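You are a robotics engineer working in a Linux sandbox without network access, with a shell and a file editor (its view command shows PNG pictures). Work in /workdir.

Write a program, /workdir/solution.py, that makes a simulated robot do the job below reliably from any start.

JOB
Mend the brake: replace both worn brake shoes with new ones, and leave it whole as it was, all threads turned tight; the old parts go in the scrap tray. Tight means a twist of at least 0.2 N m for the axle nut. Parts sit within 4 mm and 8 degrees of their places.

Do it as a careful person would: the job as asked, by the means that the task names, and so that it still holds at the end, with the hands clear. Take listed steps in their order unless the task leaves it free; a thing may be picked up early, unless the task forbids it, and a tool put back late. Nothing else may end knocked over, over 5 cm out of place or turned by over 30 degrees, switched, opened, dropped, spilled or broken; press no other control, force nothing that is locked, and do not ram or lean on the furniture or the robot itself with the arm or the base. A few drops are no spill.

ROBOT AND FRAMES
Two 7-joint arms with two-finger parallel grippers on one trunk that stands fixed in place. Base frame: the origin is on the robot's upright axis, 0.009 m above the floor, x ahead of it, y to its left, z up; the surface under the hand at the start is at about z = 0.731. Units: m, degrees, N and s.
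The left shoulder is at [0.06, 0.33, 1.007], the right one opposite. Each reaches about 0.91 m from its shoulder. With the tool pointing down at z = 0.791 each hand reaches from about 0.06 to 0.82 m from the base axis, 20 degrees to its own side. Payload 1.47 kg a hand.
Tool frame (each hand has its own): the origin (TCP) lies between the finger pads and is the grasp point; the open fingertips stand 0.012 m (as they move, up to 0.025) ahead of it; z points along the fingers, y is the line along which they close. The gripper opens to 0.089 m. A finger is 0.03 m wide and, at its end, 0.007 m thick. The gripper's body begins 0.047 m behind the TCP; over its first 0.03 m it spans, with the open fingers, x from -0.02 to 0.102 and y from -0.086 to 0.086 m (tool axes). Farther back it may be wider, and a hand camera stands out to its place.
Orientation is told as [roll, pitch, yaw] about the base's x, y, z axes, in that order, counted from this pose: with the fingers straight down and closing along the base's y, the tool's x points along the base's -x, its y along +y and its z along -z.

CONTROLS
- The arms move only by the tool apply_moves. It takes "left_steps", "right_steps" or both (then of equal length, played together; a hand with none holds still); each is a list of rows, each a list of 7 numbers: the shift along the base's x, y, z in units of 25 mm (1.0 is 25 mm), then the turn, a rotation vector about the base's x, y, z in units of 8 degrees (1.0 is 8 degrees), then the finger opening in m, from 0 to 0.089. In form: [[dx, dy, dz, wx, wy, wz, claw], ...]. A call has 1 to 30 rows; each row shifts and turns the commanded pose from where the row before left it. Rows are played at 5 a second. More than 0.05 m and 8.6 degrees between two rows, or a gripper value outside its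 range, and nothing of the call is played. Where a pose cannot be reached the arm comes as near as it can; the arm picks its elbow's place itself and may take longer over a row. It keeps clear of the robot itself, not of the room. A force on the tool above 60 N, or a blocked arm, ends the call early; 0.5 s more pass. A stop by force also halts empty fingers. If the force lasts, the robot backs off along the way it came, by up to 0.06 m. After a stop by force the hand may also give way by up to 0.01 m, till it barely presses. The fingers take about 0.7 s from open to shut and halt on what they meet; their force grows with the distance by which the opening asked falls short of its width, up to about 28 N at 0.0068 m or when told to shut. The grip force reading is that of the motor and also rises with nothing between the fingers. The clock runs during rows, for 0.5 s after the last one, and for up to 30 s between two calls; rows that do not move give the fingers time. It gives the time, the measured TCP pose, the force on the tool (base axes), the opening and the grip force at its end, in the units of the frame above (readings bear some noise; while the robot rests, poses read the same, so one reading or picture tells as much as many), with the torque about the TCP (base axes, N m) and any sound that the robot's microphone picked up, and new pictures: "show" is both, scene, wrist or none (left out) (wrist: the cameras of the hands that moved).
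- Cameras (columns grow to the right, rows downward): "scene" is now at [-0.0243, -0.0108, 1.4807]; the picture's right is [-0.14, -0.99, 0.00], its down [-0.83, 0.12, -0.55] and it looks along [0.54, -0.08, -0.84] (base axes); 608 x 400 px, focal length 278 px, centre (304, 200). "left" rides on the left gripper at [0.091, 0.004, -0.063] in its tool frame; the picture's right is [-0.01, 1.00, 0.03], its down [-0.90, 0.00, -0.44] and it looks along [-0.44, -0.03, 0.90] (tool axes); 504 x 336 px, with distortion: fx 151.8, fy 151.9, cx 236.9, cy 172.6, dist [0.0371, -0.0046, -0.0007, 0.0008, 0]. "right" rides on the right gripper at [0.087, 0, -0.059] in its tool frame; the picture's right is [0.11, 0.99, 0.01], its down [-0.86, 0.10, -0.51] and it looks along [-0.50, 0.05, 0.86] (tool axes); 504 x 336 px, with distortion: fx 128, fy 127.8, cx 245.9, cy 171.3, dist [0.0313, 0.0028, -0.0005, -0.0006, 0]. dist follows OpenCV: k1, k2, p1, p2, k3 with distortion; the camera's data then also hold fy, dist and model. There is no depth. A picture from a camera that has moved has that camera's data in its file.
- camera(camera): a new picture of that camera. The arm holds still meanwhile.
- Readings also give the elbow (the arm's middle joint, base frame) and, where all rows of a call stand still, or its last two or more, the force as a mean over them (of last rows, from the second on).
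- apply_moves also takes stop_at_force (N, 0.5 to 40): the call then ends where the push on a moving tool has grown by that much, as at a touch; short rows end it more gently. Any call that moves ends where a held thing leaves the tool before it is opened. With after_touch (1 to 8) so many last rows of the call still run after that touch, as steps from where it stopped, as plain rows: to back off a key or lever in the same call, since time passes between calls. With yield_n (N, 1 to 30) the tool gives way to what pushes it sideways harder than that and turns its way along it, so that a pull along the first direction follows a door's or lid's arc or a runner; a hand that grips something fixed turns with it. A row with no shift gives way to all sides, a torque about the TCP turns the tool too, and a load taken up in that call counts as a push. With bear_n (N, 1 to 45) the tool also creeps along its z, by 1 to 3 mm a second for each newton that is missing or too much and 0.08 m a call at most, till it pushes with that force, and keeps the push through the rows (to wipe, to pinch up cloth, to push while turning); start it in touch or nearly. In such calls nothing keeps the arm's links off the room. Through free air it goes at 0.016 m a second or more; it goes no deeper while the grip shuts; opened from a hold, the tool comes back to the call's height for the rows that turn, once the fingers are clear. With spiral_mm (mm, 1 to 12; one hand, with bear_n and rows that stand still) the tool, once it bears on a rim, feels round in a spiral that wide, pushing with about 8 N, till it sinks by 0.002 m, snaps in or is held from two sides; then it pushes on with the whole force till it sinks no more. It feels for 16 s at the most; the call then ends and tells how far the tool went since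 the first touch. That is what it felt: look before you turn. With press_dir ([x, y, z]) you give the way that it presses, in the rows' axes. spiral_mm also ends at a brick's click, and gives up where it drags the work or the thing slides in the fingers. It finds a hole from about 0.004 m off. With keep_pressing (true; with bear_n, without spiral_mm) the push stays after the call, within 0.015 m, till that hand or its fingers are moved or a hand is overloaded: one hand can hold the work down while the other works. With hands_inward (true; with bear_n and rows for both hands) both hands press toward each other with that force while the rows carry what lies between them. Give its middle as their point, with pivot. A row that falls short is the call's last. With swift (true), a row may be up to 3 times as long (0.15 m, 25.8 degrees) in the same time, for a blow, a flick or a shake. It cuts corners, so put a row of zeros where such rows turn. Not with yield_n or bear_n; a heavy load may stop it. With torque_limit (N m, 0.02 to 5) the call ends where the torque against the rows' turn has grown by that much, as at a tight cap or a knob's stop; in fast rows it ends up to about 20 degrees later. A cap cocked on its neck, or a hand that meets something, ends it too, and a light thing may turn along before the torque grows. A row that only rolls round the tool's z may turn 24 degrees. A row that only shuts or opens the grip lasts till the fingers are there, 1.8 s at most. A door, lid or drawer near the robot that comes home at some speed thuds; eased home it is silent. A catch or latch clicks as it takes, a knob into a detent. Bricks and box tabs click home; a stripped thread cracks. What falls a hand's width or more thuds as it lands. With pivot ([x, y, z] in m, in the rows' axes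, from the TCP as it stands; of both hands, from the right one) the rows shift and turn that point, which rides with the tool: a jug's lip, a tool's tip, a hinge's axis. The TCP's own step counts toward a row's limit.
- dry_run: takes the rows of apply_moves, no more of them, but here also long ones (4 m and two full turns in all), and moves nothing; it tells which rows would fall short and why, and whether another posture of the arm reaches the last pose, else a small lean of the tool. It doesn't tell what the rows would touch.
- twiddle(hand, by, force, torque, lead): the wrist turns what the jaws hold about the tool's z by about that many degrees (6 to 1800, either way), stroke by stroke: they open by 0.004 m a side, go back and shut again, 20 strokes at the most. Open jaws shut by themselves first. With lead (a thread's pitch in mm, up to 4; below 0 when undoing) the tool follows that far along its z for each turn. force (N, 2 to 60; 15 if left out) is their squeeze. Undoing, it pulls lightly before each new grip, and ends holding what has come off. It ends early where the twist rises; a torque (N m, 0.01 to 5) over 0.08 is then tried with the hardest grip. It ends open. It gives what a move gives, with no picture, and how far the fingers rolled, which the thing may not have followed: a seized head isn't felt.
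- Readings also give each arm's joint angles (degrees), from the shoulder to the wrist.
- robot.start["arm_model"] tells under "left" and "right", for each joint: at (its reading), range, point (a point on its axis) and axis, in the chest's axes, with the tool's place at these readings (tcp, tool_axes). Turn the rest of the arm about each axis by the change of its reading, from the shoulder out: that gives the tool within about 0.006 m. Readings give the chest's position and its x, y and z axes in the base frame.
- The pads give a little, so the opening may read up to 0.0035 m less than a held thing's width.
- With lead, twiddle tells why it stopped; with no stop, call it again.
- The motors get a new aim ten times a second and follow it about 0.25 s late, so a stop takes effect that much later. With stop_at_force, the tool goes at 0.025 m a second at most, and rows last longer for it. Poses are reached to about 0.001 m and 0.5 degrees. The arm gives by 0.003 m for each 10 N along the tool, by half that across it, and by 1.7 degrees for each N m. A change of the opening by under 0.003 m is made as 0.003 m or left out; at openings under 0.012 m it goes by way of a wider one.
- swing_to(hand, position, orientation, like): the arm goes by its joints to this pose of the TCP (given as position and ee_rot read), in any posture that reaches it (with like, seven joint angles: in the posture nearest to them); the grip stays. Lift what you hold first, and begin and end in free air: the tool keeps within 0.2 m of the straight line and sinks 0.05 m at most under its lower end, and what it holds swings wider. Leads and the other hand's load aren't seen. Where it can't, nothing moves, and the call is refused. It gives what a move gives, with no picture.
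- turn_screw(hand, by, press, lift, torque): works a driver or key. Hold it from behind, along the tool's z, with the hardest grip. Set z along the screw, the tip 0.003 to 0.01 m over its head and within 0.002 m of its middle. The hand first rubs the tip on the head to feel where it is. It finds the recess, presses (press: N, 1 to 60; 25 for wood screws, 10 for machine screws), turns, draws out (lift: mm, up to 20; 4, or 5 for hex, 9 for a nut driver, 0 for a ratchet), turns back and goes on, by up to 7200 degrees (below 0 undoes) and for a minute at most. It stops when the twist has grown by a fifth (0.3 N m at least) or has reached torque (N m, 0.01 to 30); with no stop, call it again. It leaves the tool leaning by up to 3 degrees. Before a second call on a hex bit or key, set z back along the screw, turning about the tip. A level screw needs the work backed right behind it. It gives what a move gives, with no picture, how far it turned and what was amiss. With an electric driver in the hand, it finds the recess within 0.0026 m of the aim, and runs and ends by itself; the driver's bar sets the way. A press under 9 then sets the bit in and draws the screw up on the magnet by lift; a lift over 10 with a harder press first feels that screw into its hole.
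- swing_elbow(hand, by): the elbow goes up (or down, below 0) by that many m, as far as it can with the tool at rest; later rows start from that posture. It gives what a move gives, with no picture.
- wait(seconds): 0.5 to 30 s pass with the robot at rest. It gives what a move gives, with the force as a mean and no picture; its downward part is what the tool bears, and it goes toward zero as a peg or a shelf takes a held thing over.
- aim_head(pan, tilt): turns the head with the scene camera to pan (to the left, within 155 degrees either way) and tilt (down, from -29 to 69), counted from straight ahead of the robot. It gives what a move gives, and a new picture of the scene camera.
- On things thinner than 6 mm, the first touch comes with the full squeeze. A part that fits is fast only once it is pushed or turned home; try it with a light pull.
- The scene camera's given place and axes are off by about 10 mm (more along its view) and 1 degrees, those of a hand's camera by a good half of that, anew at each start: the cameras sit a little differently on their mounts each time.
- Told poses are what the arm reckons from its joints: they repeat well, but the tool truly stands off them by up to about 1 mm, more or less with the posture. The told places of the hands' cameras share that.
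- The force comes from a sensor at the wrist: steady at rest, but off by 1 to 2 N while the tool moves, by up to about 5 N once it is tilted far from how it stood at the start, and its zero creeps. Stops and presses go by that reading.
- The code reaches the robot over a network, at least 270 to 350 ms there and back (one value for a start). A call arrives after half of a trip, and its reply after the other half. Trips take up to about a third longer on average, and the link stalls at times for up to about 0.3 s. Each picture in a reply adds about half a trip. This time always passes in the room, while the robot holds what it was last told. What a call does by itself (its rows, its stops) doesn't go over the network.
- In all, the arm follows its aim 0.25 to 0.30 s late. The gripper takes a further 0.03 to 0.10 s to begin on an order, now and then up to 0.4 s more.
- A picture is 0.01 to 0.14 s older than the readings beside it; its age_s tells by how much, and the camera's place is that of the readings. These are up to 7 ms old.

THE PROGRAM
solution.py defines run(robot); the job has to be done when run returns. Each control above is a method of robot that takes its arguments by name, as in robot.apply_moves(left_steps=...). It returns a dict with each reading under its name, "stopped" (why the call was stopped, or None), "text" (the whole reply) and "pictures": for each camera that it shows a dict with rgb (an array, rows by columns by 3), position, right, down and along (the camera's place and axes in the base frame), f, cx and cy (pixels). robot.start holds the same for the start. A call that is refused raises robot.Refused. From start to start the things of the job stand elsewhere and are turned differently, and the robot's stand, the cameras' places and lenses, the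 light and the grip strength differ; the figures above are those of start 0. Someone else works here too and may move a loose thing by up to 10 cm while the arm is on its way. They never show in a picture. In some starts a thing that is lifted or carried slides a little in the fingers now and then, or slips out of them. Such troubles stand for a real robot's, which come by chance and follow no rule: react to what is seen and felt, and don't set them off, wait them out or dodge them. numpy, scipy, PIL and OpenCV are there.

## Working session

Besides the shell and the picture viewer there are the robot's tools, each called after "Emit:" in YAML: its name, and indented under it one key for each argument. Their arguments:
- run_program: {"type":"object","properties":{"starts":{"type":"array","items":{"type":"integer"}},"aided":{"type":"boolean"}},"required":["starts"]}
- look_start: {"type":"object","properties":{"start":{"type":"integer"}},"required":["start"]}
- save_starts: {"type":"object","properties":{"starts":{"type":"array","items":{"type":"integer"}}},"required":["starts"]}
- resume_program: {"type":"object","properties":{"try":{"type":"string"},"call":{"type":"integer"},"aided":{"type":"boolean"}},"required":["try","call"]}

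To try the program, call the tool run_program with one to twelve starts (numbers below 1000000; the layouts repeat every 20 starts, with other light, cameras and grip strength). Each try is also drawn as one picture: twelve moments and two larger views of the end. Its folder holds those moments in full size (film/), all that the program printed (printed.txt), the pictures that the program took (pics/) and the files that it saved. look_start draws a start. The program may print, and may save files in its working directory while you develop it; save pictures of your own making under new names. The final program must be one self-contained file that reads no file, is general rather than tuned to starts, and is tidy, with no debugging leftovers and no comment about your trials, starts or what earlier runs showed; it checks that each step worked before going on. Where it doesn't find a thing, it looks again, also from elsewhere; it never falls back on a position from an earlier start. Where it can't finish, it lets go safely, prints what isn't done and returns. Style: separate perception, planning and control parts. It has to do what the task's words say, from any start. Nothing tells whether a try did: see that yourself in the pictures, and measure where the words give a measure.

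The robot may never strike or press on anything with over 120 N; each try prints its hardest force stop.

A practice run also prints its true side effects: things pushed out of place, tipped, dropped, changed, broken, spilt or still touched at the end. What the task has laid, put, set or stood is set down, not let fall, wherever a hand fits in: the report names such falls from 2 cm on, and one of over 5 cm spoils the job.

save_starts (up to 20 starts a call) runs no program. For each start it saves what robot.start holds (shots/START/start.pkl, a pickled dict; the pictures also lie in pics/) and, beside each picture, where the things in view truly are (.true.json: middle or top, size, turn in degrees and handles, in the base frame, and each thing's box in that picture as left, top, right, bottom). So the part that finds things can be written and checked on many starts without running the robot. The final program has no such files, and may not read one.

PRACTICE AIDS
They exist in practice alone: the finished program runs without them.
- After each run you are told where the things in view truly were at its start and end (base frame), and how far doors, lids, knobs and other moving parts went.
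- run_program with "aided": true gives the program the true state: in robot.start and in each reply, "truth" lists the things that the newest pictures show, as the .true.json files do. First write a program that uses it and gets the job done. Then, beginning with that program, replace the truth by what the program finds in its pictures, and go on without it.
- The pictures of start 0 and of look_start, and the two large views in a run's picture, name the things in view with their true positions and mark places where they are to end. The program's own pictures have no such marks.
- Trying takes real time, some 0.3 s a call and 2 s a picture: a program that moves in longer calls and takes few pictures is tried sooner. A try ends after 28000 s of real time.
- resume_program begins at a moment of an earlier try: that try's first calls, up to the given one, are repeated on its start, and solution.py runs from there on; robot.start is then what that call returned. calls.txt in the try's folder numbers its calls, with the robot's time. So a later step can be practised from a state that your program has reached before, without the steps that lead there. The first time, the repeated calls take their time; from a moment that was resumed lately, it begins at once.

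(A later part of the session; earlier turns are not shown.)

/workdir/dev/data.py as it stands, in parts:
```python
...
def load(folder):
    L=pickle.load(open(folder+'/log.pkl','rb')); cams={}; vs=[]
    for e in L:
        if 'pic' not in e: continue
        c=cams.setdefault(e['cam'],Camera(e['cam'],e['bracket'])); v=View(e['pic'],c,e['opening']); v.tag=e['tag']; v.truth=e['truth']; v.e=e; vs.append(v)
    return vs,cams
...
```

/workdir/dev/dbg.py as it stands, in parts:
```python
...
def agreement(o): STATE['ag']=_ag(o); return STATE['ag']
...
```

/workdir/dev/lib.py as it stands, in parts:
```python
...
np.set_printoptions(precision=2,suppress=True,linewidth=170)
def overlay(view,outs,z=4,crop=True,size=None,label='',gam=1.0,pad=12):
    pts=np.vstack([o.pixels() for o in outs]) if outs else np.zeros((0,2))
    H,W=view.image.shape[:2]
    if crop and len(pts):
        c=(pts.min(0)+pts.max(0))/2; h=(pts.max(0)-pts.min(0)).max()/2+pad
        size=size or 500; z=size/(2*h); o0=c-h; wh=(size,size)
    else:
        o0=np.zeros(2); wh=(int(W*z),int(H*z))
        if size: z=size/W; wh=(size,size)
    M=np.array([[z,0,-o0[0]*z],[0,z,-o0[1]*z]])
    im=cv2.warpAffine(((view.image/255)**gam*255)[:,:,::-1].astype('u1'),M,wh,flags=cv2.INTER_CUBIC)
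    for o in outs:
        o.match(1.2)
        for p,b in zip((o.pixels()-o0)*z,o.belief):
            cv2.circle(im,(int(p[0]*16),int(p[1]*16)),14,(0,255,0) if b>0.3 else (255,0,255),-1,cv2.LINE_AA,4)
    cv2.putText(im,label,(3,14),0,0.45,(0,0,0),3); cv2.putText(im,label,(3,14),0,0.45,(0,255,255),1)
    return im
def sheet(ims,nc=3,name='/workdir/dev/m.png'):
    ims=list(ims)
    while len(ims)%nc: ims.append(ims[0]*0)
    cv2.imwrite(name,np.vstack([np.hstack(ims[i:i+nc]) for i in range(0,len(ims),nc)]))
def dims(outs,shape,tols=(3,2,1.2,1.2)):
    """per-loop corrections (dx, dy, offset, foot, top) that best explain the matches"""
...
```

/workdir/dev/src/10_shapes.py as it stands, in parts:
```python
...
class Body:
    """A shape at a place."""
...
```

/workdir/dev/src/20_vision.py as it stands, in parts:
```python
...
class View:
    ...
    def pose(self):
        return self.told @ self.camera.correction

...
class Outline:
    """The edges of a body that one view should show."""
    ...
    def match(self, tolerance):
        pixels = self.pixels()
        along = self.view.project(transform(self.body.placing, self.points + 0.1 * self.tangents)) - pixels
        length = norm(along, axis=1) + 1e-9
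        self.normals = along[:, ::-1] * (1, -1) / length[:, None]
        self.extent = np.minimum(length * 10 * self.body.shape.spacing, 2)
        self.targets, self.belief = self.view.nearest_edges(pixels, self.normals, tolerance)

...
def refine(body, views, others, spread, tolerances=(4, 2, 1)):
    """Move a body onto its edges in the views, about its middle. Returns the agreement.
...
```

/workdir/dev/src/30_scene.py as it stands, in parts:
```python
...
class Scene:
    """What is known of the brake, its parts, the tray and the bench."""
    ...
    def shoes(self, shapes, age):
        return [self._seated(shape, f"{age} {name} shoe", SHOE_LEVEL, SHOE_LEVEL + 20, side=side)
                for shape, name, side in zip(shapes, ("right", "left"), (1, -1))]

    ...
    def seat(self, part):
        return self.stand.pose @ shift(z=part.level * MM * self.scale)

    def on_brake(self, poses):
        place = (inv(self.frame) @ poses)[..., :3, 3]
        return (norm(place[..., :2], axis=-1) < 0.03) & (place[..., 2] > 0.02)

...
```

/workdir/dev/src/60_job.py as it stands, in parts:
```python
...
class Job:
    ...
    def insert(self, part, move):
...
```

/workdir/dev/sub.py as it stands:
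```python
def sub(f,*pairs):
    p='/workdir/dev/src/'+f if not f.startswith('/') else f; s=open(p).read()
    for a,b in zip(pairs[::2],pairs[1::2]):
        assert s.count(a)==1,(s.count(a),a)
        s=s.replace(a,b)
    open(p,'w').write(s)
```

```bash
cd /workdir && ls runs/017_start1 runs/017_start1/film runs/017_start18; cat runs/017_start0/trace.txt | cut -c1-200; cat runs/017_start1/printed.txt
```

```text
runs/017_start1:
calls.txt
film
film.png
log.pkl
pics
printed.txt
solution.py
trace.txt

runs/017_start1/film:
00_0s.png
01_13s.png
02_25s.png
03_52s.png
04_70s.png
05_100s.png
06_163s.png
07_245s.png
08_296s.png
09_349s.png
10_389s.png
11_455s.png

runs/017_start18:
calls.txt
film
film.png
log.pkl
pics
printed.txt
solution.py
trace.txt
[39 72s] survey [482.8   0.8 729.9] scale 0.998
[39 72s] parking == drum right cost 0.6  [ 527.3 -190.6  794. ]
[39 72s] parking == axle nut left cost 0.1  [351.4 -45.4 757.6]
[45 100s] confirm axle nut True ag 0.54 moved [ 0.2 -0.2 -0. ] [ 0.   0.  -0.8] err [0.2 0.4 0.8] yaw -59/61.0 tilt 0
[47 102s] confirm axle nut True ag 0.54 moved [ 0.3 -0.2 -0. ] [-0.  0. -1.] err [0.5 0.2 0.7] yaw -60/61.0 tilt 0
[50 157s]    twiddle l STOP  [483.6   0.3 867.2] [0.3, -0.1, -0.5] 0.0288 ([-0.4, 0.1, -156.0], [0.01, 0.05, 0.0])
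[52 218s]    twiddle l STOP  [482.9   0.  871. ] [0.4, -0.2, -0.4] 0.0288 ([-0.3, 0.0, -155.7], [0.02, 0.07, 0.01])
[54 278s]    twiddle l STOP it has come off its thread and is still held [483.4   0.5 879.8] [0.5, -0.2, -0.9] 0.0189 ([0.1, 0.7, -155.7], [0.03, 0.09, 0.01])
[58 285s] follow axle nut True ag 0.38 moved [-0.8 -0.2 -1.1] [-0.7  0.8  0.4] err [-0.3  0.7  0.2] yaw -58/-119.0 tilt 1
[61 295s]    apply_moves l STOP stopped in row 8 (left h [352.  -45.9 760.4] [0.3, -0.4, 0.2] 0.0189 
[64 298s] confirm axle nut True ag 0.61 moved [1.1 0.2 0. ] [-0. -0. -1.] err [ 0.5  0.7 -0.6] yaw -60/-119.0 tilt 0
[64 298s] parking == drum right cost 0.6  [ 527.3 -190.6  794. ]
[64 298s] parking == washer left cost 0.2  [334.   45.1 756.3]
[68 304s] confirm washer True ag 0.38 moved [ 0.2 -0.3 -0. ] [ 0. -0.  0.] err [ 0.   0.5 -0.1] yaw -92/-92.0 tilt 0
[70 306s] confirm washer True ag 0.38 moved [-0.1 -0.1 -0. ] [-0.  -0.   0.1] err [-0.   0.4 -0.1] yaw -92/-92.0 tilt 0
[77 317s] follow washer True ag 0.58 moved [-0.5  0.5  0.2] [ 0.3 -0.1  0. ] err [-0.9  0.1  0.1] yaw -92/-92.0 tilt 0
[80 328s]    apply_moves l STOP stopped in row 9 (left h [334.7  44.6 757.3] [0.2, 0.1, 0.0] 0.0315 
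[83 330s] confirm washer True ag 0.49 moved [0.2 0.2 0. ] [ 0. -0. -0.] err [-0.8  1.3 -0.6] yaw -92/-92.0 tilt 0
[83 330s] parking == drum right cost 0.6  [ 527.3 -190.6  794. ]
[89 344s] confirm drum True ag 0.50 moved [ 0.1 -0.2 -0.1] [0.1 0.  0.4] err [-0.1  0.6 -0.9] yaw -91/-92.0 tilt 0
[91 347s] confirm drum True ag 0.43 moved [ 0.2  0.1 -0. ] [ 0.   0.  -0.9] err [ 0.   0.7 -0.9] yaw -92/-92.0 tilt 0
[97 360s] follow drum True ag 0.38 moved [ 0.  -0.3  0.2] [-0.7 -0.3 -0.7] err [-0.   0.6  0.3] yaw -92/-91.0 tilt 0
[100 371s]    apply_moves r STOP stopped in row 9 (right  [ 527.5 -190.6  795. ] [-0.4, 0.0, -4.9] 0.0432 
[103 374s] confirm drum True ag 0.47 moved [ 0.2 -0.3  0.2] [0.1 0.  1.2] err [-0.5  0.2 -0.8] yaw -90/-90.0 tilt 0
[103 374s] parking == return spring right cost 0.4  [338.5 265.1 756.8]
[107 380s] confirm return spring True ag 0.51 moved [-0.9  0.1  0. ] [ 0.  -0.  -0.2] err [-0.8  1.1  0.3] yaw -92/-92.0 tilt 0
[109 384s] confirm return spring True ag 0.54 moved [ 0.5 -0.1 -0.1] [ 0.  -0.  -0.3] err [-0.3  0.9  0.2] yaw -92/-92.0 tilt 0
[116 395s] follow return spring True ag 0.55 moved [ 0.3  0.6 -0.9] [0.5 0.1 0.8] err [-0.8  0.1 -0.4] yaw -91/-91.0 tilt 7
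[119 406s]    apply_moves r STOP stopped in row 9 (right  [338.9 265.1 758.7] [-0.3, 0.0, 0.7] 0.0579 
[122 409s] confirm return spring True ag 0.47 moved [-0.5 -0.1  0.1] [0.1 0.  0.7] err [-1.3  0.2 -0.9] yaw -91/-91.0 tilt 7
[122 409s] scrapping == worn right shoe left cost 0.3  [481.9 228.2 779.2]
[130 424s] confirm worn right shoe True ag 0.41 moved [0.1 0.3 0. ] [0.  0.  0.1] err [ 0.   1.4 -0.2] yaw -92/-92.0 tilt 0
[132 428s] confirm worn right shoe True ag 0.41 moved [ 0.2 -0.5  0. ] [0.  0.  0.5] err [ 0.2  1.  -0.2] yaw -91/-92.0 tilt 0
[139 441s] follow worn right shoe True ag 0.42 moved [-3.4  1.1  0.1] [ 4.1  1.4 -1. ] err [-0.2 -0.2  1.7] yaw -108/-103.0 tilt 3
[142 450s]    apply_moves l STOP stopped in row 8 (left h [484.9 229.6 781.4] [0.7, -0.2, -1.0] 0.0069 
[145 453s] confirm worn right shoe True ag 0.39 moved [-1.1  0.1  0. ] [0.  0.  1.5] err [-1.8 -1.  -0.2] yaw -105/-101.0 tilt 0
[145 453s] scrapping == worn left shoe left cost 0.4  [473.1 181.  779.2]
[149 460s] confirm worn left shoe True ag 0.48 moved [-0.2  0.3 -0. ] [-0.   0.   0.3] err [ 0.5 -0.3 -0.2] yaw -91/88.0 tilt 180
[151 464s] confirm worn left shoe True ag 0.48 moved [ 0.5 -0.3 -0. ] [-0.   0.  -1.2] err [ 0.9 -0.6 -0.3] yaw -93/88.0 tilt 180
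[158 476s] follow worn left shoe True ag 0.52 moved [-2.1  1.2  0. ] [-0.4  0.1 -1.5] err [ 0.3  0.3 -0. ] yaw -108/72.0 tilt 178
[161 485s]    apply_moves l STOP stopped in row 8 (left h [474.6 179.9 780.4] [0.7, 0.1, 0.6] 0.0069 
[164 488s] confirm worn left shoe True ag 0.49 moved [ 0.5  0.3 -0. ] [-0.   0.  -1.8] err [ 1.2  1.4 -0.2] yaw -108/73.0 tilt 180
[164 488s] fitting == new right shoe right cost 2.6 STOPOVER [316.3 126.1 771.5]
[170 499s] confirm new right shoe True ag 0.43 moved [-0.4  0.4  0. ] [-0.  -0.  -0.5] err [-0.6 -1.2 -1.1] yaw -123/-124.0 tilt 0
[172 505s] confirm new right shoe True ag 0.45 moved [ 0.3 -0.2  0.1] [-0.  -0.   0.1] err [-0.2 -1.4 -1.1] yaw -123/-124.0 tilt 0
[180 519s] follow new right shoe True ag 0.46 moved [-0.3 -0.4  0.5] [ 0.  -0.9 -0.4] err [ 0.4 -1.7 -1.3] yaw -153/-154.0 tilt 0
[183 530s]    apply_moves r STOP stopped in row 9 (right  [316.9 126.6 771. ] [-0.8, 0.4, 0.5] 0.0084 
[186 533s] confirm new right shoe True ag 0.52 moved [-1.2  0.4  0. ] [-0.  -0.  -0.1] err [-0.4 -1.6 -1.1] yaw -153/-153.0 tilt 0
[186 533s] fitting == new right shoe left cost 0.0  [495.9 -68.8 805.4]
[192 543s] confirm new right shoe True ag 0.48 moved [0.6 0.8 0. ] [ 0.  -0.  -0.1] err [ 0.2 -0.8 -1.1] yaw -153/-153.0 tilt 0
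[194 549s] confirm new right shoe True ag 0.54 moved [-0.5  0.   0. ] [ 0.  -0.   0.1] err [-0.3 -0.8 -1.1] yaw -153/-153.0 tilt 0
[203 565s] follow new right shoe True ag 0.66 moved [-0.5 -0.4  1. ] [1.1 0.8 0.5] err [ 1.  -0.5 -0.1] yaw -74/-75.0 tilt 0
[203 565s] sight_stand ag 0.43 [-0.3 -0.1 -0.1]
[205 572s]    apply_moves l STOP stopped in row 19 (left  [495.7 -68.4 804.7] [0.5, 0.0, -1.2] 0.0084 
[208 574s] confirm new right shoe True ag 0.62 moved [ 0.8 -0.9  0.1] [0.  0.  0.6] err [ 0.6  0.2 -0.3] yaw -74/-75.0 tilt 0
[213 590s]    apply_moves l STOP stopped in row 22 (left  [486.6 -73.8 795. ] [0.6, -0.5, -0.5] 0.0 
[216 592s] confirm new right shoe True ag 0.54 moved [ 0.9 -0.2  0. ] [ 0.  -0.   0.2] err [ 0.5 -0.5 -0.3] yaw -91/-92.0 tilt 0
[216 592s] fitting == new left shoe left cost 0.0  [499.6  69.4 805.3]
[220 600s] confirm new left shoe True ag 0.49 moved [ 0.1 -0.2  0. ] [ 0.  -0.  -0.2] err [-1.7  0.  -1.3] yaw 67/-112.0 tilt 180
[222 606s] confirm new left shoe True ag 0.63 moved [ 0.5 -0.3  0.1] [ 0.  -0.  -0.1] err [-1.3 -0.2 -1.2] yaw 67/-112.0 tilt 180
[230 623s] follow new left shoe True ag 0.60 moved [-0.5  1.   0.9] [-0.8  0.4 -0.4] err [ 0.1  0.2 -0.1] yaw -109/71.0 tilt 179
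[230 623s] sight_stand ag 0.44 [-0.3  0.1 -0.1]
[232 629s]    apply_moves l STOP stopped in row 18 (left  [499.8  68.5 805.2] [0.7, -0.2, -1.9] 0.0084 
[235 632s] confirm new left shoe True ag 0.63 moved [ 0.5  0.3 -0. ] [-0.   0.  -0.2] err [ 0.7  0.3 -0.3] yaw -109/72.0 tilt 180
[240 647s]    apply_moves l STOP stopped in row 23 (left  [490.9  74.1 794.6] [1.1, 1.1, -0.4] 0.0 
[243 650s] confirm new left shoe True ag 0.61 moved [ 0.3 -0.4  0. ] [-0.   0.  -0.3] err [ 0.6  1.3 -0.3] yaw -92/89.0 tilt 180
[243 650s] fitting == return spring right cost 0.0  [482.5   0.8 802.8]
[251 664s] confirm return spring True ag 0.38 moved [ 1.2 -0.2 -0.1] [-0.2  0.  -1.5] err [-0.2  0.  -1.1] yaw -93/-91.0 tilt 7
[253 670s] confirm return spring True ag 0.47 moved [-1.   0.2  0.2] [0.2 0.  1.4] err [-1.2  0.2 -0.9] yaw -91/-91.0 tilt 7
[261 687s] follow return spring True ag 0.51 moved [ 1.2 -0.1  1.2] [ 0.2  0.7 -0.1] err [-1.   0.1 -0.2] yaw -92/-92.0 tilt 1
[261 687s] sight_stand ag 0.40 [-0.2 -0.1 -0. ]
[263 692s]    apply_moves r STOP stopped in row 11 (right [481.4   1.2 801.9] [-0.4, 0.6, 0.7] 0.0579 
[266 695s] confirm return spring True ag 0.50 moved [ 1.2  1.  -0. ] [ 0.  -0.  -0.5] err [0.1 0.8 0.2] yaw -92/-92.0 tilt 0
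[266 695s] fitting == drum right cost 0.0  [482.6   0.7 829.2]
[270 700s] confirm drum True ag 0.53 moved [-0.5 -0.3 -0.1] [0.1 0.  0.4] err [-1.  -0.1 -0.9] yaw -90/-90.0 tilt 0
[272 705s] confirm drum True ag 0.49 moved [0.6 0.4 0.2] [ 0.1  0.  -0. ] err [-0.5  0.3 -0.7] yaw -90/-90.0 tilt 0
[280 720s] follow drum True ag 0.35 moved [ 0.3 -0.7  1.5] [-0.2  0.5 -1.2] err [-0.6  0.7  0.6] yaw -93/-92.0 tilt 0
[280 720s] sight_stand ag 0.33 [0.5 1.5 0. ]
[283 735s]    apply_moves r STOP stopped in row 30 (right [483.    1.9 828.6] [-1.0, -2.8, -5.0] 0.0432 
[286 738s] confirm drum True ag 0.47 moved [-0.  -1.4 -0. ] [0.1 0.  0.1] err [-0.8 -0.1 -0.8] yaw -92/-91.0 tilt 0
[286 738s] fitting == washer left cost 0.0  [483.3   2.3 853.9]
[292 750s] confirm washer True ag 0.51 moved [-0.2  0.5 -0. ] [-0. -0.  0.] err [-1.   1.8 -0.6] yaw -92/-92.0 tilt 0
[294 756s] confirm washer True ag 0.50 moved [ 0.3 -0.5  0. ] [0. 0. 0.] err [-0.7  1.4 -0.6] yaw -92/-92.0 tilt 0
[302 769s] follow washer True ag 0.55 moved [-0.9  0.7  0.1] [0.5 0.  0. ] err [-0.5  1.1 -0.3] yaw -92/-92.0 tilt 0
[302 769s] sight_stand ag 0.40 [0.2 0.7 0. ]
[304 775s]    apply_moves l STOP stopped in row 18 (left  [483.9   0.8 853.7] [1.1, 0.1, 0.1] 0.0315 
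[307 778s] confirm washer True ag 0.38 moved [ 0.1 -1.3 -0. ] [ 0.  -0.   0.1] err [-0.9  0.2 -0.1] yaw -92/-92.0 tilt 0
[307 778s] fitting == axle nut left cost 0.0  [483.    1.4 860.2]
[311 784s] confirm axle nut True ag 0.38 moved [-0.2 -1.  -0. ] [-0.   0.  -0.3] err [ 0.3 -0.3 -0.7] yaw -60/-119.0 tilt 0
[313 790s] confirm axle nut True ag 0.62 moved [0.2 1.  0. ] [-0.  -0.  -0.1] err [ 0.6  0.7 -0.7] yaw -60/-119.0 tilt 0
[321 803s] follow axle nut True ag 0.39 moved [0.8 0.1 0.4] [-0.1  0.4  0.1] err [ 2.3  0.8 -2.2] yaw -91/-151.0 tilt 0
[321 803s] sight_stand ag 0.38 [0.8 0.6 0. ]
[323 807s]    apply_moves l STOP stopped in row 8 (left h [483.4   0.5 870.9] [3.9, -3.0, -3.6] 0.0189 
[324 845s]    twiddle l STOP  [483.4   0.7 869.8] [1.1, -0.1, 0.0] 0.0288 ([-0.7, 0.0, -1.9], [0.01, 0.17, -0.02])
[326 884s]    twiddle l STOP  [483.2   0.3 867.3] [0.8, 0.3, -0.3] 0.0288 ([-0.3, -0.7, -1.8], [-0.05, 0.12, -0.02])
[328 923s]    twiddle l STOP  [483.5   0.  865.9] [0.9, 0.2, -0.2] 0.0288 ([-0.1, 0.4, -2.2], [-0.03, 0.13, -0.03])
[330 962s]    twiddle l STOP  [483.1   0.5 864.4] [1.0, 0.2, -0.1] 0.0288 ([-0.1, -0.7, -2.0], [-0.03, 0.15, -0.02])
[332 1008s]    twiddle l STOP the twist at the wrist rose to the torque asked for [483.5  -0.  861.9] [1.0, 0.4, -0.4] 0.0297 ([0.1, -1.0, 118.0], [-0.04, 0.16, -0.02])
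[159 449s] SETBACK the worn left shoe slipped out of the fingers
Stopped: the worn left shoe slipped out of the fingers. Not done: scrap the left shoe; fit the right shoe; fit the left shoe; fit the spring; fit the drum; fit the washer; fit and tighten the nut.
```

View /workdir/runs/017_start1/film.png

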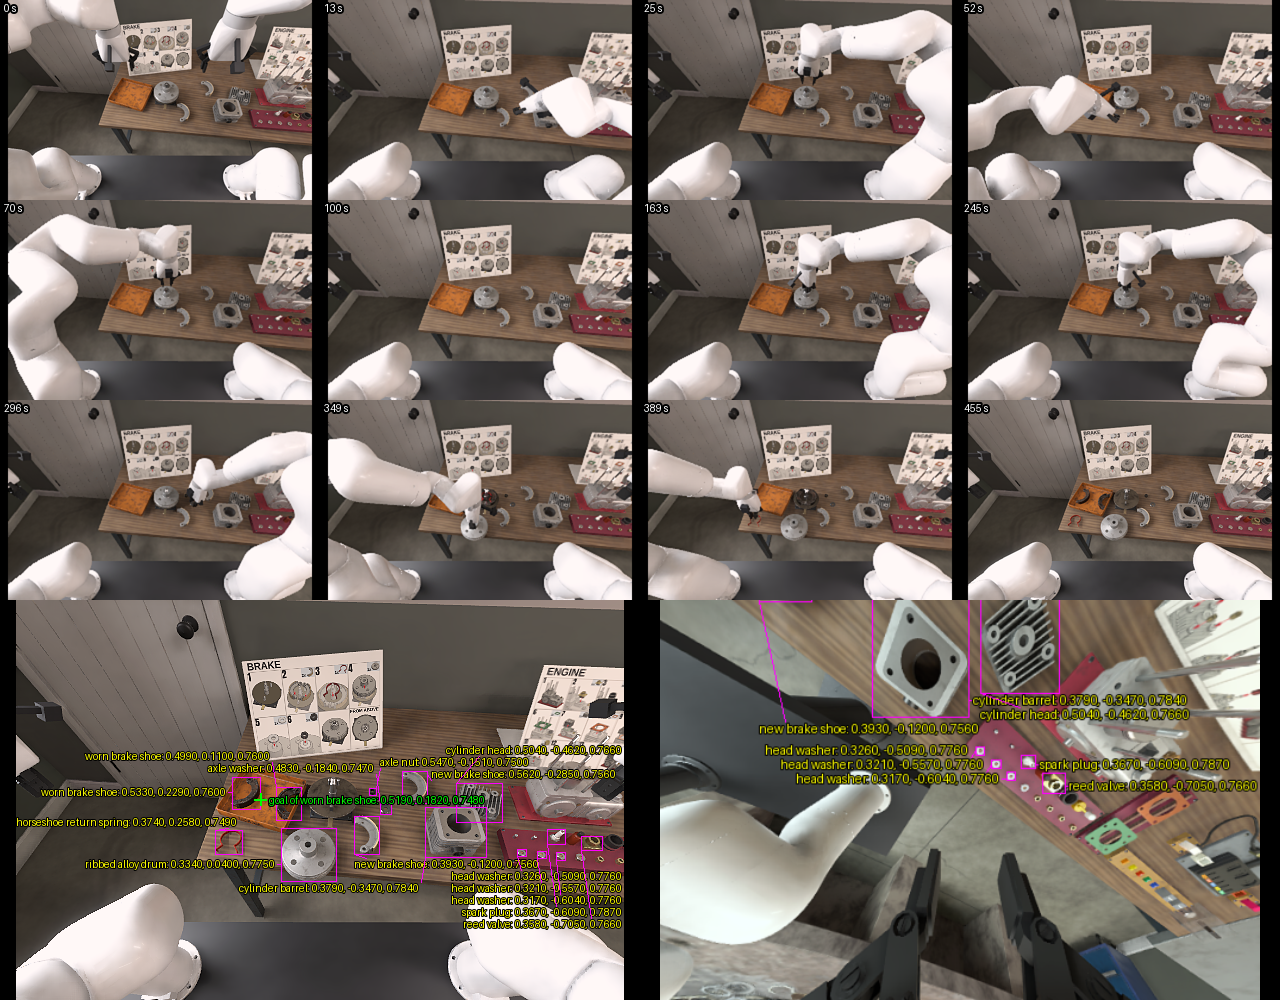

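```bash
cd /workdir && for s in 1 18 2 3 6; do echo "--- $s"; tail -7 runs/017_start$s/trace.txt | cut -c1-200; done; tail -12 runs/017_start1/calls.txt | cut -c1-260; tail -8 runs/017_start18/calls.txt | cut -c1-260; cat solution.py; cat runs/019_start18/printed.txt runs/020_start1/printed.txt | cut -c1-200
```

```text
--- 1
[144 423s]    apply_moves l STOP stopped in row 7 (left h [519.4 206.2 795.4] [0.1, 0.3, 0.7] 0.0064 
[147 426s] confirm worn right shoe True ag 0.40 moved [-1.1 -0.  -0. ] [0. 0. 4.] err [ 1.8 -2.2  0.2] yaw -106/-109.0 tilt 0
[147 426s] scrapping == worn left shoe left cost 0.3  [506.5 159.4 793.7]
[151 433s] confirm worn left shoe True ag 0.39 moved [0.3 0.3 0. ] [-0.   0.  -0.4] err [ 1.5 -1.   0.4] yaw -96/85.0 tilt 180
[153 437s] confirm worn left shoe True ag 0.42 moved [ 0.5 -0.2 -0. ] [-0.   0.  -0.6] err [ 2.  -1.2  0.4] yaw -96/85.0 tilt 180
[159 449s]    swing_to l STOP stopped (left hand): the [503.3 118.9 913. ] [0.2, 2.3, 0.3] 0.0 
[159 449s] SETBACK the worn left shoe slipped out of the fingers
--- 18
[196 576s]    apply_moves r STOP stopped in row 25 (right [684.1 -63.8 796.6] [-0.1, -2.6, 1.2] 0.0 
[199 579s] confirm new right shoe True ag 0.53 moved [ 0.7  0.  -0.1] [ 0.1  0.  -0.1] err [ 2.3 -1.9  0.5] yaw -81/-81.0 tilt 0
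[199 579s] fitting == new left shoe right cost 1.3 STOPOVER [ 565.6 -126.3  773.2]
[203 585s] confirm new left shoe True ag 0.45 moved [ 0.5 -0.3  0. ] [0.  0.  0.3] err [ 0.2 -1.   0.1] yaw 100/-80.0 tilt 180
[205 591s] confirm new left shoe True ag 0.56 moved [-0.3 -0.1  0.1] [0.  0.  0.1] err [-0.1 -1.1  0.2] yaw 100/-80.0 tilt 180
[209 599s]    apply_moves r STOP stopped in row 5 (right  [ 626.7 -132.2  793. ] [0.4, 0.4, 0.5] 0.0 
[209 599s] SETBACK the new left shoe slipped out of the fingers
--- 2
[64 320s] confirm axle nut True ag 0.51 moved [ 0.2 -0.6 -0. ] [-0.  -0.   0.3] err [-0.2  0.1  0.7] yaw -51/-52.0 tilt 0
[64 320s] parking == drum left cost 0.3  [ 311.8 -287.2  803.9]
[64 320s] parking == washer left cost 0.2  [283.  -37.1 766.8]
[68 326s] confirm washer True ag 0.34 moved [-0.4 -0.5 -0. ] [0.  0.  0.1] err [-0.5 -0.3  0.7] yaw -90/-90.0 tilt 0
[70 329s] confirm washer True ag 0.34 moved [ 0.2  0.2 -0. ] [0. 0. 0.] err [-0.3 -0.1  0.7] yaw -90/-90.0 tilt 0
[76 340s]    swing_to l STOP stopped (left hand): the [282.4 -36.3 910.6] [-0.3, -0.1, -0.1] 0.0 
[76 340s] SETBACK the washer slipped out of the fingers
--- 3
[67 285s] confirm axle nut True ag 0.62 moved [ 0.7 -0.4 -0. ] [-0. -0. -2.] err [-1.   0.2  0.8] yaw -78/-137.0 tilt 0
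[67 285s] parking == drum right cost 1.3  [597.1 -71.2 810.9]
[67 285s] parking == washer left cost 0.2  [395.6 137.4 773.9]
[71 292s] confirm washer True ag 0.39 moved [ 0.  -0.7 -0. ] [-0. -0. -0.] err [-0.1 -1.2  0.3] yaw -90/-89.0 tilt 0
[73 294s] confirm washer True ag 0.36 moved [ 0.2 -0.4 -0. ] [ 0. -0.  0.] err [ 0.1 -1.6  0.3] yaw -90/-89.0 tilt 0
[76 300s] SETBACK the fingers did not close on the washer
[77 302s]    apply_moves l STOP stopped in row 2 (left h [545.3  98.1 917.1] [0.0, 0.5, -0.1] 0.0 
--- 6
[68 270s] confirm axle nut True ag 0.66 moved [ 0.5 -0.3 -0. ] [ 0.   0.  -0.2] err [-0.1  0.2 -0.4] yaw -25/36.0 tilt 0
[68 270s] parking == drum right cost 1.9  [322.7 164.2 812.4]
[68 270s] parking == washer right cost 0.3  [435.1 -99.2 775.7]
[76 284s] confirm washer True ag 0.47 moved [-0.2 -0.6 -0. ] [ 0.  0. -0.] err [ 0.9 -0.1  0.2] yaw -79/-79.0 tilt 0
[78 287s] confirm washer True ag 0.46 moved [-0.1 -0.2  0. ] [ 0.  -0.   0.1] err [ 0.8 -0.3  0.2] yaw -79/-79.0 tilt 0
[84 298s]    swing_to r STOP stopped (right hand): th [496.   79.5 924. ] [0.1, -1.5, 0.5] 0.0 
[84 298s] SETBACK the washer slipped out of the fingers
151 433.6 s camera
152 437.3 s apply_moves
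153 437.7 s camera
154 439.1 s apply_moves
155 441.9 s apply_moves
156 443.4 s apply_moves
157 445.5 s apply_moves
158 447.2 s apply_moves
159 449.2 s swing_to
160 450.3 s apply_moves
161 452.6 s swing_to
162 454.6 s swing_to
206 592.9 s apply_moves
207 595.9 s apply_moves
208 597.3 s apply_moves
209 599.2 s apply_moves
210 600.9 s apply_moves
211 603.3 s swing_to
212 605.0 s swing_to
213 607.4 s swing_to
import numpy as np,pickle
def run(robot):
    side='left' if robot.start['left_finger_force']>5 and robot.start['left_position'][2]<1 else 'right'
    def go(d,w,n=1,**k):
        r=robot.apply_moves(**{side+'_steps':[[*(np.array(d)/25/n),0,0,0,w]]*n},show='wrist',**k); p=np.array(r[side+'_position'])
        t=min([t for t in r['truth'] if 'shoe' in t['name']],key=lambda t:np.linalg.norm(p-t['centre']))
        print(r['time_s'],p,r[side+'_force'],r[side+'_gripper_width'],r[side+'_finger_force'],((t['centre']-p)*1000).round(1),t['yaw'],t['tilt'],(r['stopped'] or '')); return r
    go([0,0,0],0)
    for i in range(6): go([0,0,5],0)
    for i in range(3): go([0,0,30],0)
    for i in range(4): go([0,40*(-1)**i,0],0)
    for i in range(3): go([0,0,0],0,15)
598.4 [ 0.6271 -0.1321  0.7726] [0.5, 0.0, 0.9] 0.0083 27.9 [ -3.1  26.1 -29.6] -80.0 180 
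599.9 [ 0.6266 -0.1321  0.7774] [0.4, -0.2, -0.3] 0.0083 27.7 [ -3.6  26.1 -29.4] -80.0 180 
601.1 [ 0.6266 -0.132   0.7824] [0.6, 0.1, -0.4] 0.0083 27.9 [ -3.6  26.  -29.4] -80.0 180 
602.4 [ 0.6268 -0.1325  0.7877] [0.5, 0.1, 0.4] 0.0029 2.7 [ -3.8  21.5 -44.7] -77.0 180 
603.4 [ 0.6265 -0.1323  0.7887] [0.6, -0.1, 0.7] 0.0 22.4 [ -3.5  21.3 -45.7] -77.0 180 stopped in row 1 (right hand): the held thing left the tool; the commanded pose is now the measured one
604.6 [ 0.6267 -0.1324  0.7937] [0.7, 0.0, 0.3] 0.0 22.0 [ -3.7  21.4 -50.7] -77.0 180 
605.9 [ 0.6263 -0.1326  0.7988] [0.5, -0.1, 0.6] 0.0 22.6 [ -3.3  21.6 -55.8] -77.0 180 
607.2 [ 0.6258 -0.1327  0.828 ] [0.4, -0.1, 0.7] 0.0 22.8 [ -2.8  21.7 -85. ] -77.0 180 
608.6 [ 0.6265 -0.1319  0.8588] [0.7, 0.1, 0.7] 0.0 22.8 [  -3.5   20.9 -115.8] -77.0 180 
609.9 [ 0.6266 -0.1324  0.888 ] [0.3, 0.1, 0.3] 0.0 22.8 [  -3.6   21.4 -145. ] -77.0 180 
612.0 [ 0.6271 -0.0933  0.8882] [0.6, 0.0, 0.6] 0.0 22.7 [  43.9   72.3 -111.2] -81.0 0 
613.2 [ 0.6263 -0.1322  0.8881] [0.9, 1.0, 0.4] 0.0 22.5 [  -3.3   21.2 -145.1] -77.0 180 
614.5 [ 0.6279 -0.0946  0.8885] [0.2, -1.0, 0.4] 0.0 22.7 [  43.1   73.6 -111.5] -81.0 0 
616.6 [ 0.6261 -0.1309  0.8888] [0.8, -0.1, 0.8] 0.0 23.2 [  -3.1   19.9 -145.8] -77.0 180 
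621.4 [ 0.6261 -0.1323  0.8889] [0.6, 0.0, 0.7] 0.0 22.7 [  -3.1   21.3 -145.9] -77.0 180 
625.5 [ 0.6261 -0.1321  0.8889] [0.6, 0.0, 0.6] 0.0 23.0 [  -3.1   21.1 -145.9] -77.0 180 
629.5 [ 0.6261 -0.1322  0.889 ] [0.8, -0.1, 0.5] 0.0 22.6 [  -3.1   21.2 -146. ] -77.0 180 
444.5 [0.5077 0.0321 0.8241] [0.5, 2.7, 0.5] 0.007 28.1 [  2.3 -27.1 -34.1] 84.0 179 
445.8 [0.5077 0.0315 0.8284] [0.4, 2.3, -0.8] 0.007 27.8 [  2.3 -26.5 -34.4] 84.0 180 
447.1 [0.5073 0.0315 0.8334] [1.7, 2.4, -1.1] 0.007 28.2 [  2.7 -26.5 -34.4] 84.0 180 
448.4 [0.5077 0.0315 0.8384] [0.4, 3.1, -1.1] 0.007 28.0 [  2.3 -26.5 -34.4] 84.0 180 
449.6 [0.5066 0.0308 0.8434] [0.4, 0.3, -0.6] 0.0067 27.6 [  2.4 -26.8 -34.4] 83.0 179 
450.9 [0.5071 0.0303 0.8481] [0.2, 0.4, -0.6] 0.0067 27.8 [  1.9 -26.3 -34.1] 83.0 179 
452.1 [0.507  0.0303 0.8539] [0.2, 0.2, -0.7] 0.0067 27.9 [  2.  -26.3 -33.9] 83.0 179 
453.4 [0.5066 0.0307 0.8828] [0.0, 0.3, -0.4] 0.0067 27.6 [  1.4 -26.7 -33.8] 83.0 179 
454.7 [0.5069 0.0302 0.913 ] [0.4, 0.2, -0.8] 0.0067 27.5 [  2.1 -26.2 -34. ] 83.0 179 
455.9 [0.5069 0.03   0.9435] [0.1, 0.2, -0.3] 0.0035 1.8 [   2.1  -15.  -126.5] 87.0 160 
457.1 [0.5067 0.0362 0.9436] [0.2, 0.1, -0.2] 0.0 22.5 [ -18.7   46.8 -171.6] -52.0 50 stopped in row 1 (left hand): the held thing left the tool; the commanded pose is now the measured one
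458.3 [ 0.5077 -0.0033  0.9433] [-0.2, 0.3, 0.0] 0.0 22.3 [ -19.7   86.3 -171.3] -52.0 50 
459.8 [0.5064 0.0362 0.944 ] [0.4, 0.2, -0.2] 0.0 22.9 [ -18.4   46.8 -172. ] -52.0 50 
461.0 [ 0.5075 -0.003   0.9434] [0.2, 0.2, -0.4] 0.0 22.5 [ -19.5   86.  -171.4] -52.0 50 
465.1 [ 0.5068 -0.0038  0.9435] [-0.1, 0.2, -0.1] 0.0 22.7 [ -18.8   86.8 -171.5] -52.0 50 
469.1 [ 0.5068 -0.0038  0.9435] [0.0, 0.2, 0.0] 0.0 22.6 [ -18.8   86.8 -171.5] -52.0 50 
473.2 [ 0.5067 -0.0039  0.9435] [0.0, 0.1, 0.0] 0.0 22.5 [ -18.7   86.9 -171.5] -52.0 50 
```

```bash
cd /workdir/dev && cat sub.py && cat > w1.py <<'EOF'
# did any loose thing jump between pictures in the runs so far?
from data import *
for f in sorted(glob.glob('/workdir/runs/01[34567]_start*')):
    L=pickle.load(open(f+'/log.pkl','rb')); last={}
    for e in L:
        for t in e.get('truth') or []:
            k=(t['name'],t.get('tilt',0)>90)
            if t['name'] in('new brake shoe','scrap tray','cylinder barrel','cylinder head','brake leaflet'):
                if k in last and norm(np.array(t['centre'])-last[k])>0.004 and e['tag'] not in('set_down','insert','shut'): print(f[-14:],e.get('n'),e['tag'],k,(np.array(t['centre'])-last[k])*1000)
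                last[k]=np.array(t['centre'])
print(L[5]['truth'][:3])
EOF
python w1.py
cat > w2.py <<'EOF'
from data import *
# model check of worn shoes and washer / nut in all logged views
outs={}
for f in sorted(glob.glob('/workdir/runs/01[67]_start*')):
    L=pickle.load(open(f+'/log.pkl','rb')); last=L[-1]; vs,cams=load(f)
    for k,c in last['corr'].items(): cams[k].correction=c
    sc=Scene(Body(CLOSED_BRAKE,last['frame'],last['scale'])); sc.new_shoes=sc.shoes(NEW_SHOES,'new')
    for v in vs:
        if v.tag!='fetch' or not v.e.get('parts'): continue
        for p in sc.parts: p.pose=v.e['parts'][p.name]
        if sc.on_brake(sc.drum.pose): continue
        p=sc.worn_shoes[0]
        if sc.on_brake(p.pose):
            p.pose=sc.seat(p); outs.setdefault('worn',[]).append(Outline(v,replace(p),sc.bodies))
o=outs['worn']; print(len(o),agreement(o))
sheet([overlay(x.view,[x],size=400,gam=0.6) for x in o[1::5]][:6])
dims(o,WORN_SHOES[0])
EOF
python w2.py
```

```text
def sub(f,*pairs):
    p='/workdir/dev/src/'+f if not f.startswith('/') else f; s=open(p).read()
    for a,b in zip(pairs[::2],pairs[1::2]):
        assert s.count(a)==1,(s.count(a),a)
        s=s.replace(a,b)
    open(p,'w').write(s)
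[{'name': 'new brake shoe', 'centre': [0.641, -0.199, 0.756], 'size': [0.06, 0.115, 0.024], 'yaw': -83.0, 'tilt': 0, 'foot_top_z': [0.744, 0.768]}, {'name': 'new brake shoe', 'centre': [0.659, -0.059, 0.756], 'size': [0.06, 0.115, 0.024], 'yaw': -93.0, 'tilt': 180, 'foot_top_z': [0.744, 0.768]}, {'name': 'ribbed alloy drum', 'centre': [0.655, 0.073, 0.81], 'size': [0.144, 0.144, 0.063], 'yaw': -75.0, 'tilt': 0, 'foot_top_z': [0.779, 0.842]}]
24 0.35701552005138204
0 c [37.13 -2.14] half [21.17 53.61] | dxy [0.01 0.66] off 0.27 foot 0.0 (0/0) top 24.0 (664/1901)
1 c [42.21 -2.64] half [16.66 50.3 ] | dxy [0.55 1.13] off -0.28 foot -0.0 (0/0) top 26.3 (1319/3173)
2 c [33.22 -1.03] half [21.78 51.28] | dxy [-0.21 -0.17] off -0.44 foot 14.1 (192/390) top 14.1 (612/1235)
3 c [ 27.8 -36.8] half [2.7 2.7] | dxy [-0.24 -0.05] off 0.77 foot 9.5 (0/0) top 14.5 (6/42)
4 c [12.9 45.6] half [10.7 10.7] | dxy [-0.61 -0.28] off 0.14 foot 8.7 (139/358) top 16.7 (503/1080)
5 c [12.9 45.6] half [4.6 4.6] | dxy [-0.19 -0.62] off -0.03 foot 6.0 (0/0) top 20.5 (87/153)
6 c [ 11.3 -46. ] half [6.6 9. ] | dxy [-0.15 -0.84] off 1.00 foot 6.0 (3/44) top 18.5 (120/263)
```

View /workdir/dev/m.png

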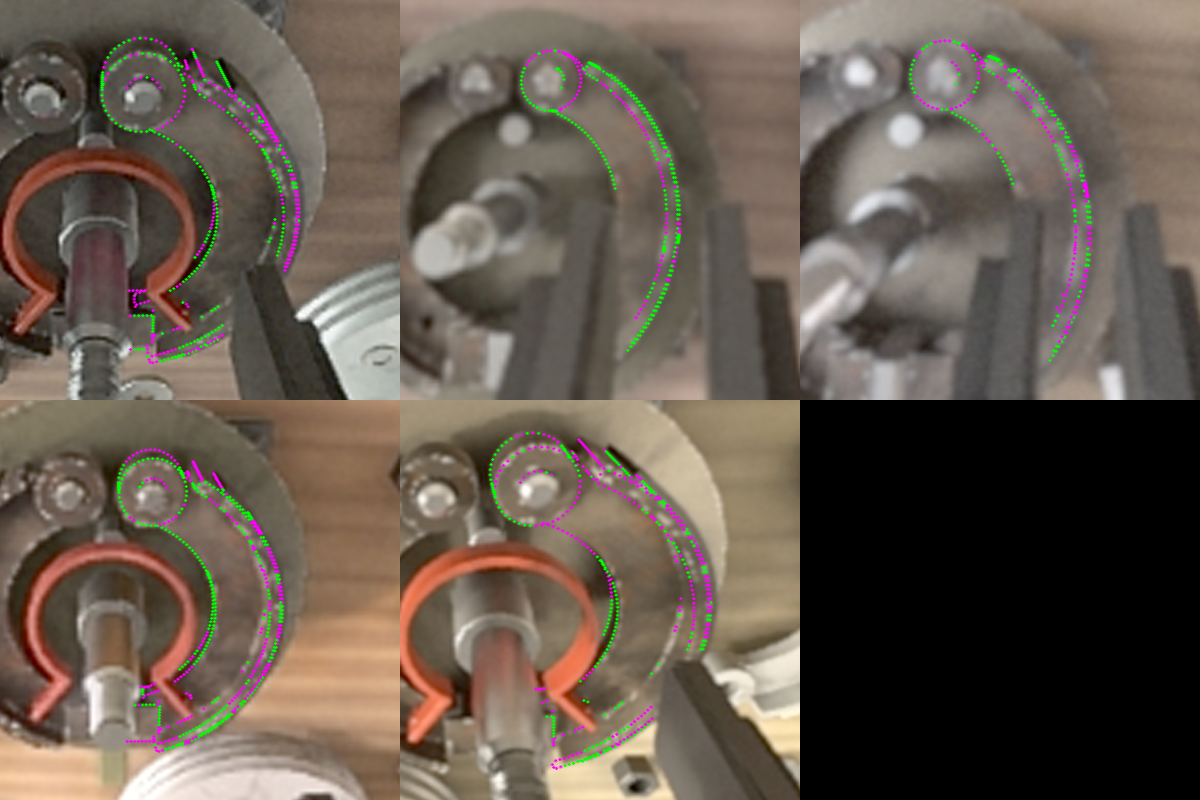

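```bash
cd /workdir/dev && cat >> data.py <<'EOF'
def replay(f):
    """views of a run, with the scene set to what the program believed at each"""
    L=pickle.load(open(f+'/log.pkl','rb')); last=L[-1]; vs,cams=load(f)
    for k,c in last['corr'].items():
        if k in cams: cams[k].correction=c
    sc=Scene(Body(CLOSED_BRAKE,last['frame'],last['scale'])); sc.new_shoes=sc.shoes(NEW_SHOES,'new')
    for v in vs:
        if not v.e.get('parts'): continue
        for p in sc.parts: p.pose=v.e['parts'].get(p.name,p.pose)
        if v.e.get('tray'): sc.tray=Body(TRAY,*v.e['tray'])
        yield sc,v
EOF
cat > w2.py <<'EOF'
from data import *
o=[]
for f in sorted(glob.glob('/workdir/runs/01[67]_start*')):
    for sc,v in replay(f):
        p=sc.worn_shoes[0]
        if not sc.on_brake(p.pose) and v.tag=='set_down' and norm(p.middle-v.pose[:3,3])<0.17:
            q=replace(p); others=[b for b in sc.bodies if b is not p]; a=refine(q,[v],others,(3,3,1,2,2,4) if v.e['load']==p.name else LEVEL_SPREAD)
            o.append(Outline(v,q,others))
print(len(o),agreement(o))
sel=o[0:12:3]
sheet([overlay(x.view,[x],size=330,gam=0.6,pad=25) for x in sel]+[overlay(x.view,[x],size=330,gam=0.6,pad=25,dots=False) for x in sel],4)
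dims(o,WORN_SHOES[0])
EOF
python - <<'EOF'
import sys; sys.path.insert(0,'/workdir/dev')
from sub import sub
sub('/workdir/dev/lib.py',"gam=1.0,pad=12):","gam=1.0,pad=12,dots=True):","    for o in outs:\n        o.match(1.2)","    for o in outs*dots:\n        o.match(1.2)")
EOF
python w2.py
```

```text
7 0.49033090641522353
0 c [37.13 -2.14] half [21.17 53.61] | dxy [ 0.04 -0.47] off 0.18 foot -0.0 (3/6) top 23.2 (94/265)
1 c [42.21 -2.64] half [16.66 50.3 ] | dxy [-0.14  1.31] off -0.28 foot 0.6 (133/165) top 25.5 (437/610)
2 c [33.22 -1.03] half [21.78 51.28] | dxy [-0.61 -0.03] off 0.14 foot 9.5 (0/2) top 15.5 (97/181)
3 c [ 27.8 -36.8] half [2.7 2.7] | dxy [0. 0.] off 0.00 foot 9.5 (0/0) top 15.0 (0/0)
4 c [12.9 45.6] half [10.7 10.7] | dxy [-0.15 -0.44] off -0.19 foot 6.1 (17/51) top 18.0 (155/315)
5 c [12.9 45.6] half [4.6 4.6] | dxy [-0.21 -0.09] off 0.05 foot 7.0 (26/57) top 17.3 (64/133)
6 c [ 11.3 -46. ] half [6.6 9. ] | dxy [0. 0.] off 0.00 foot 6.0 (0/0) top 18.3 (0/0)
```

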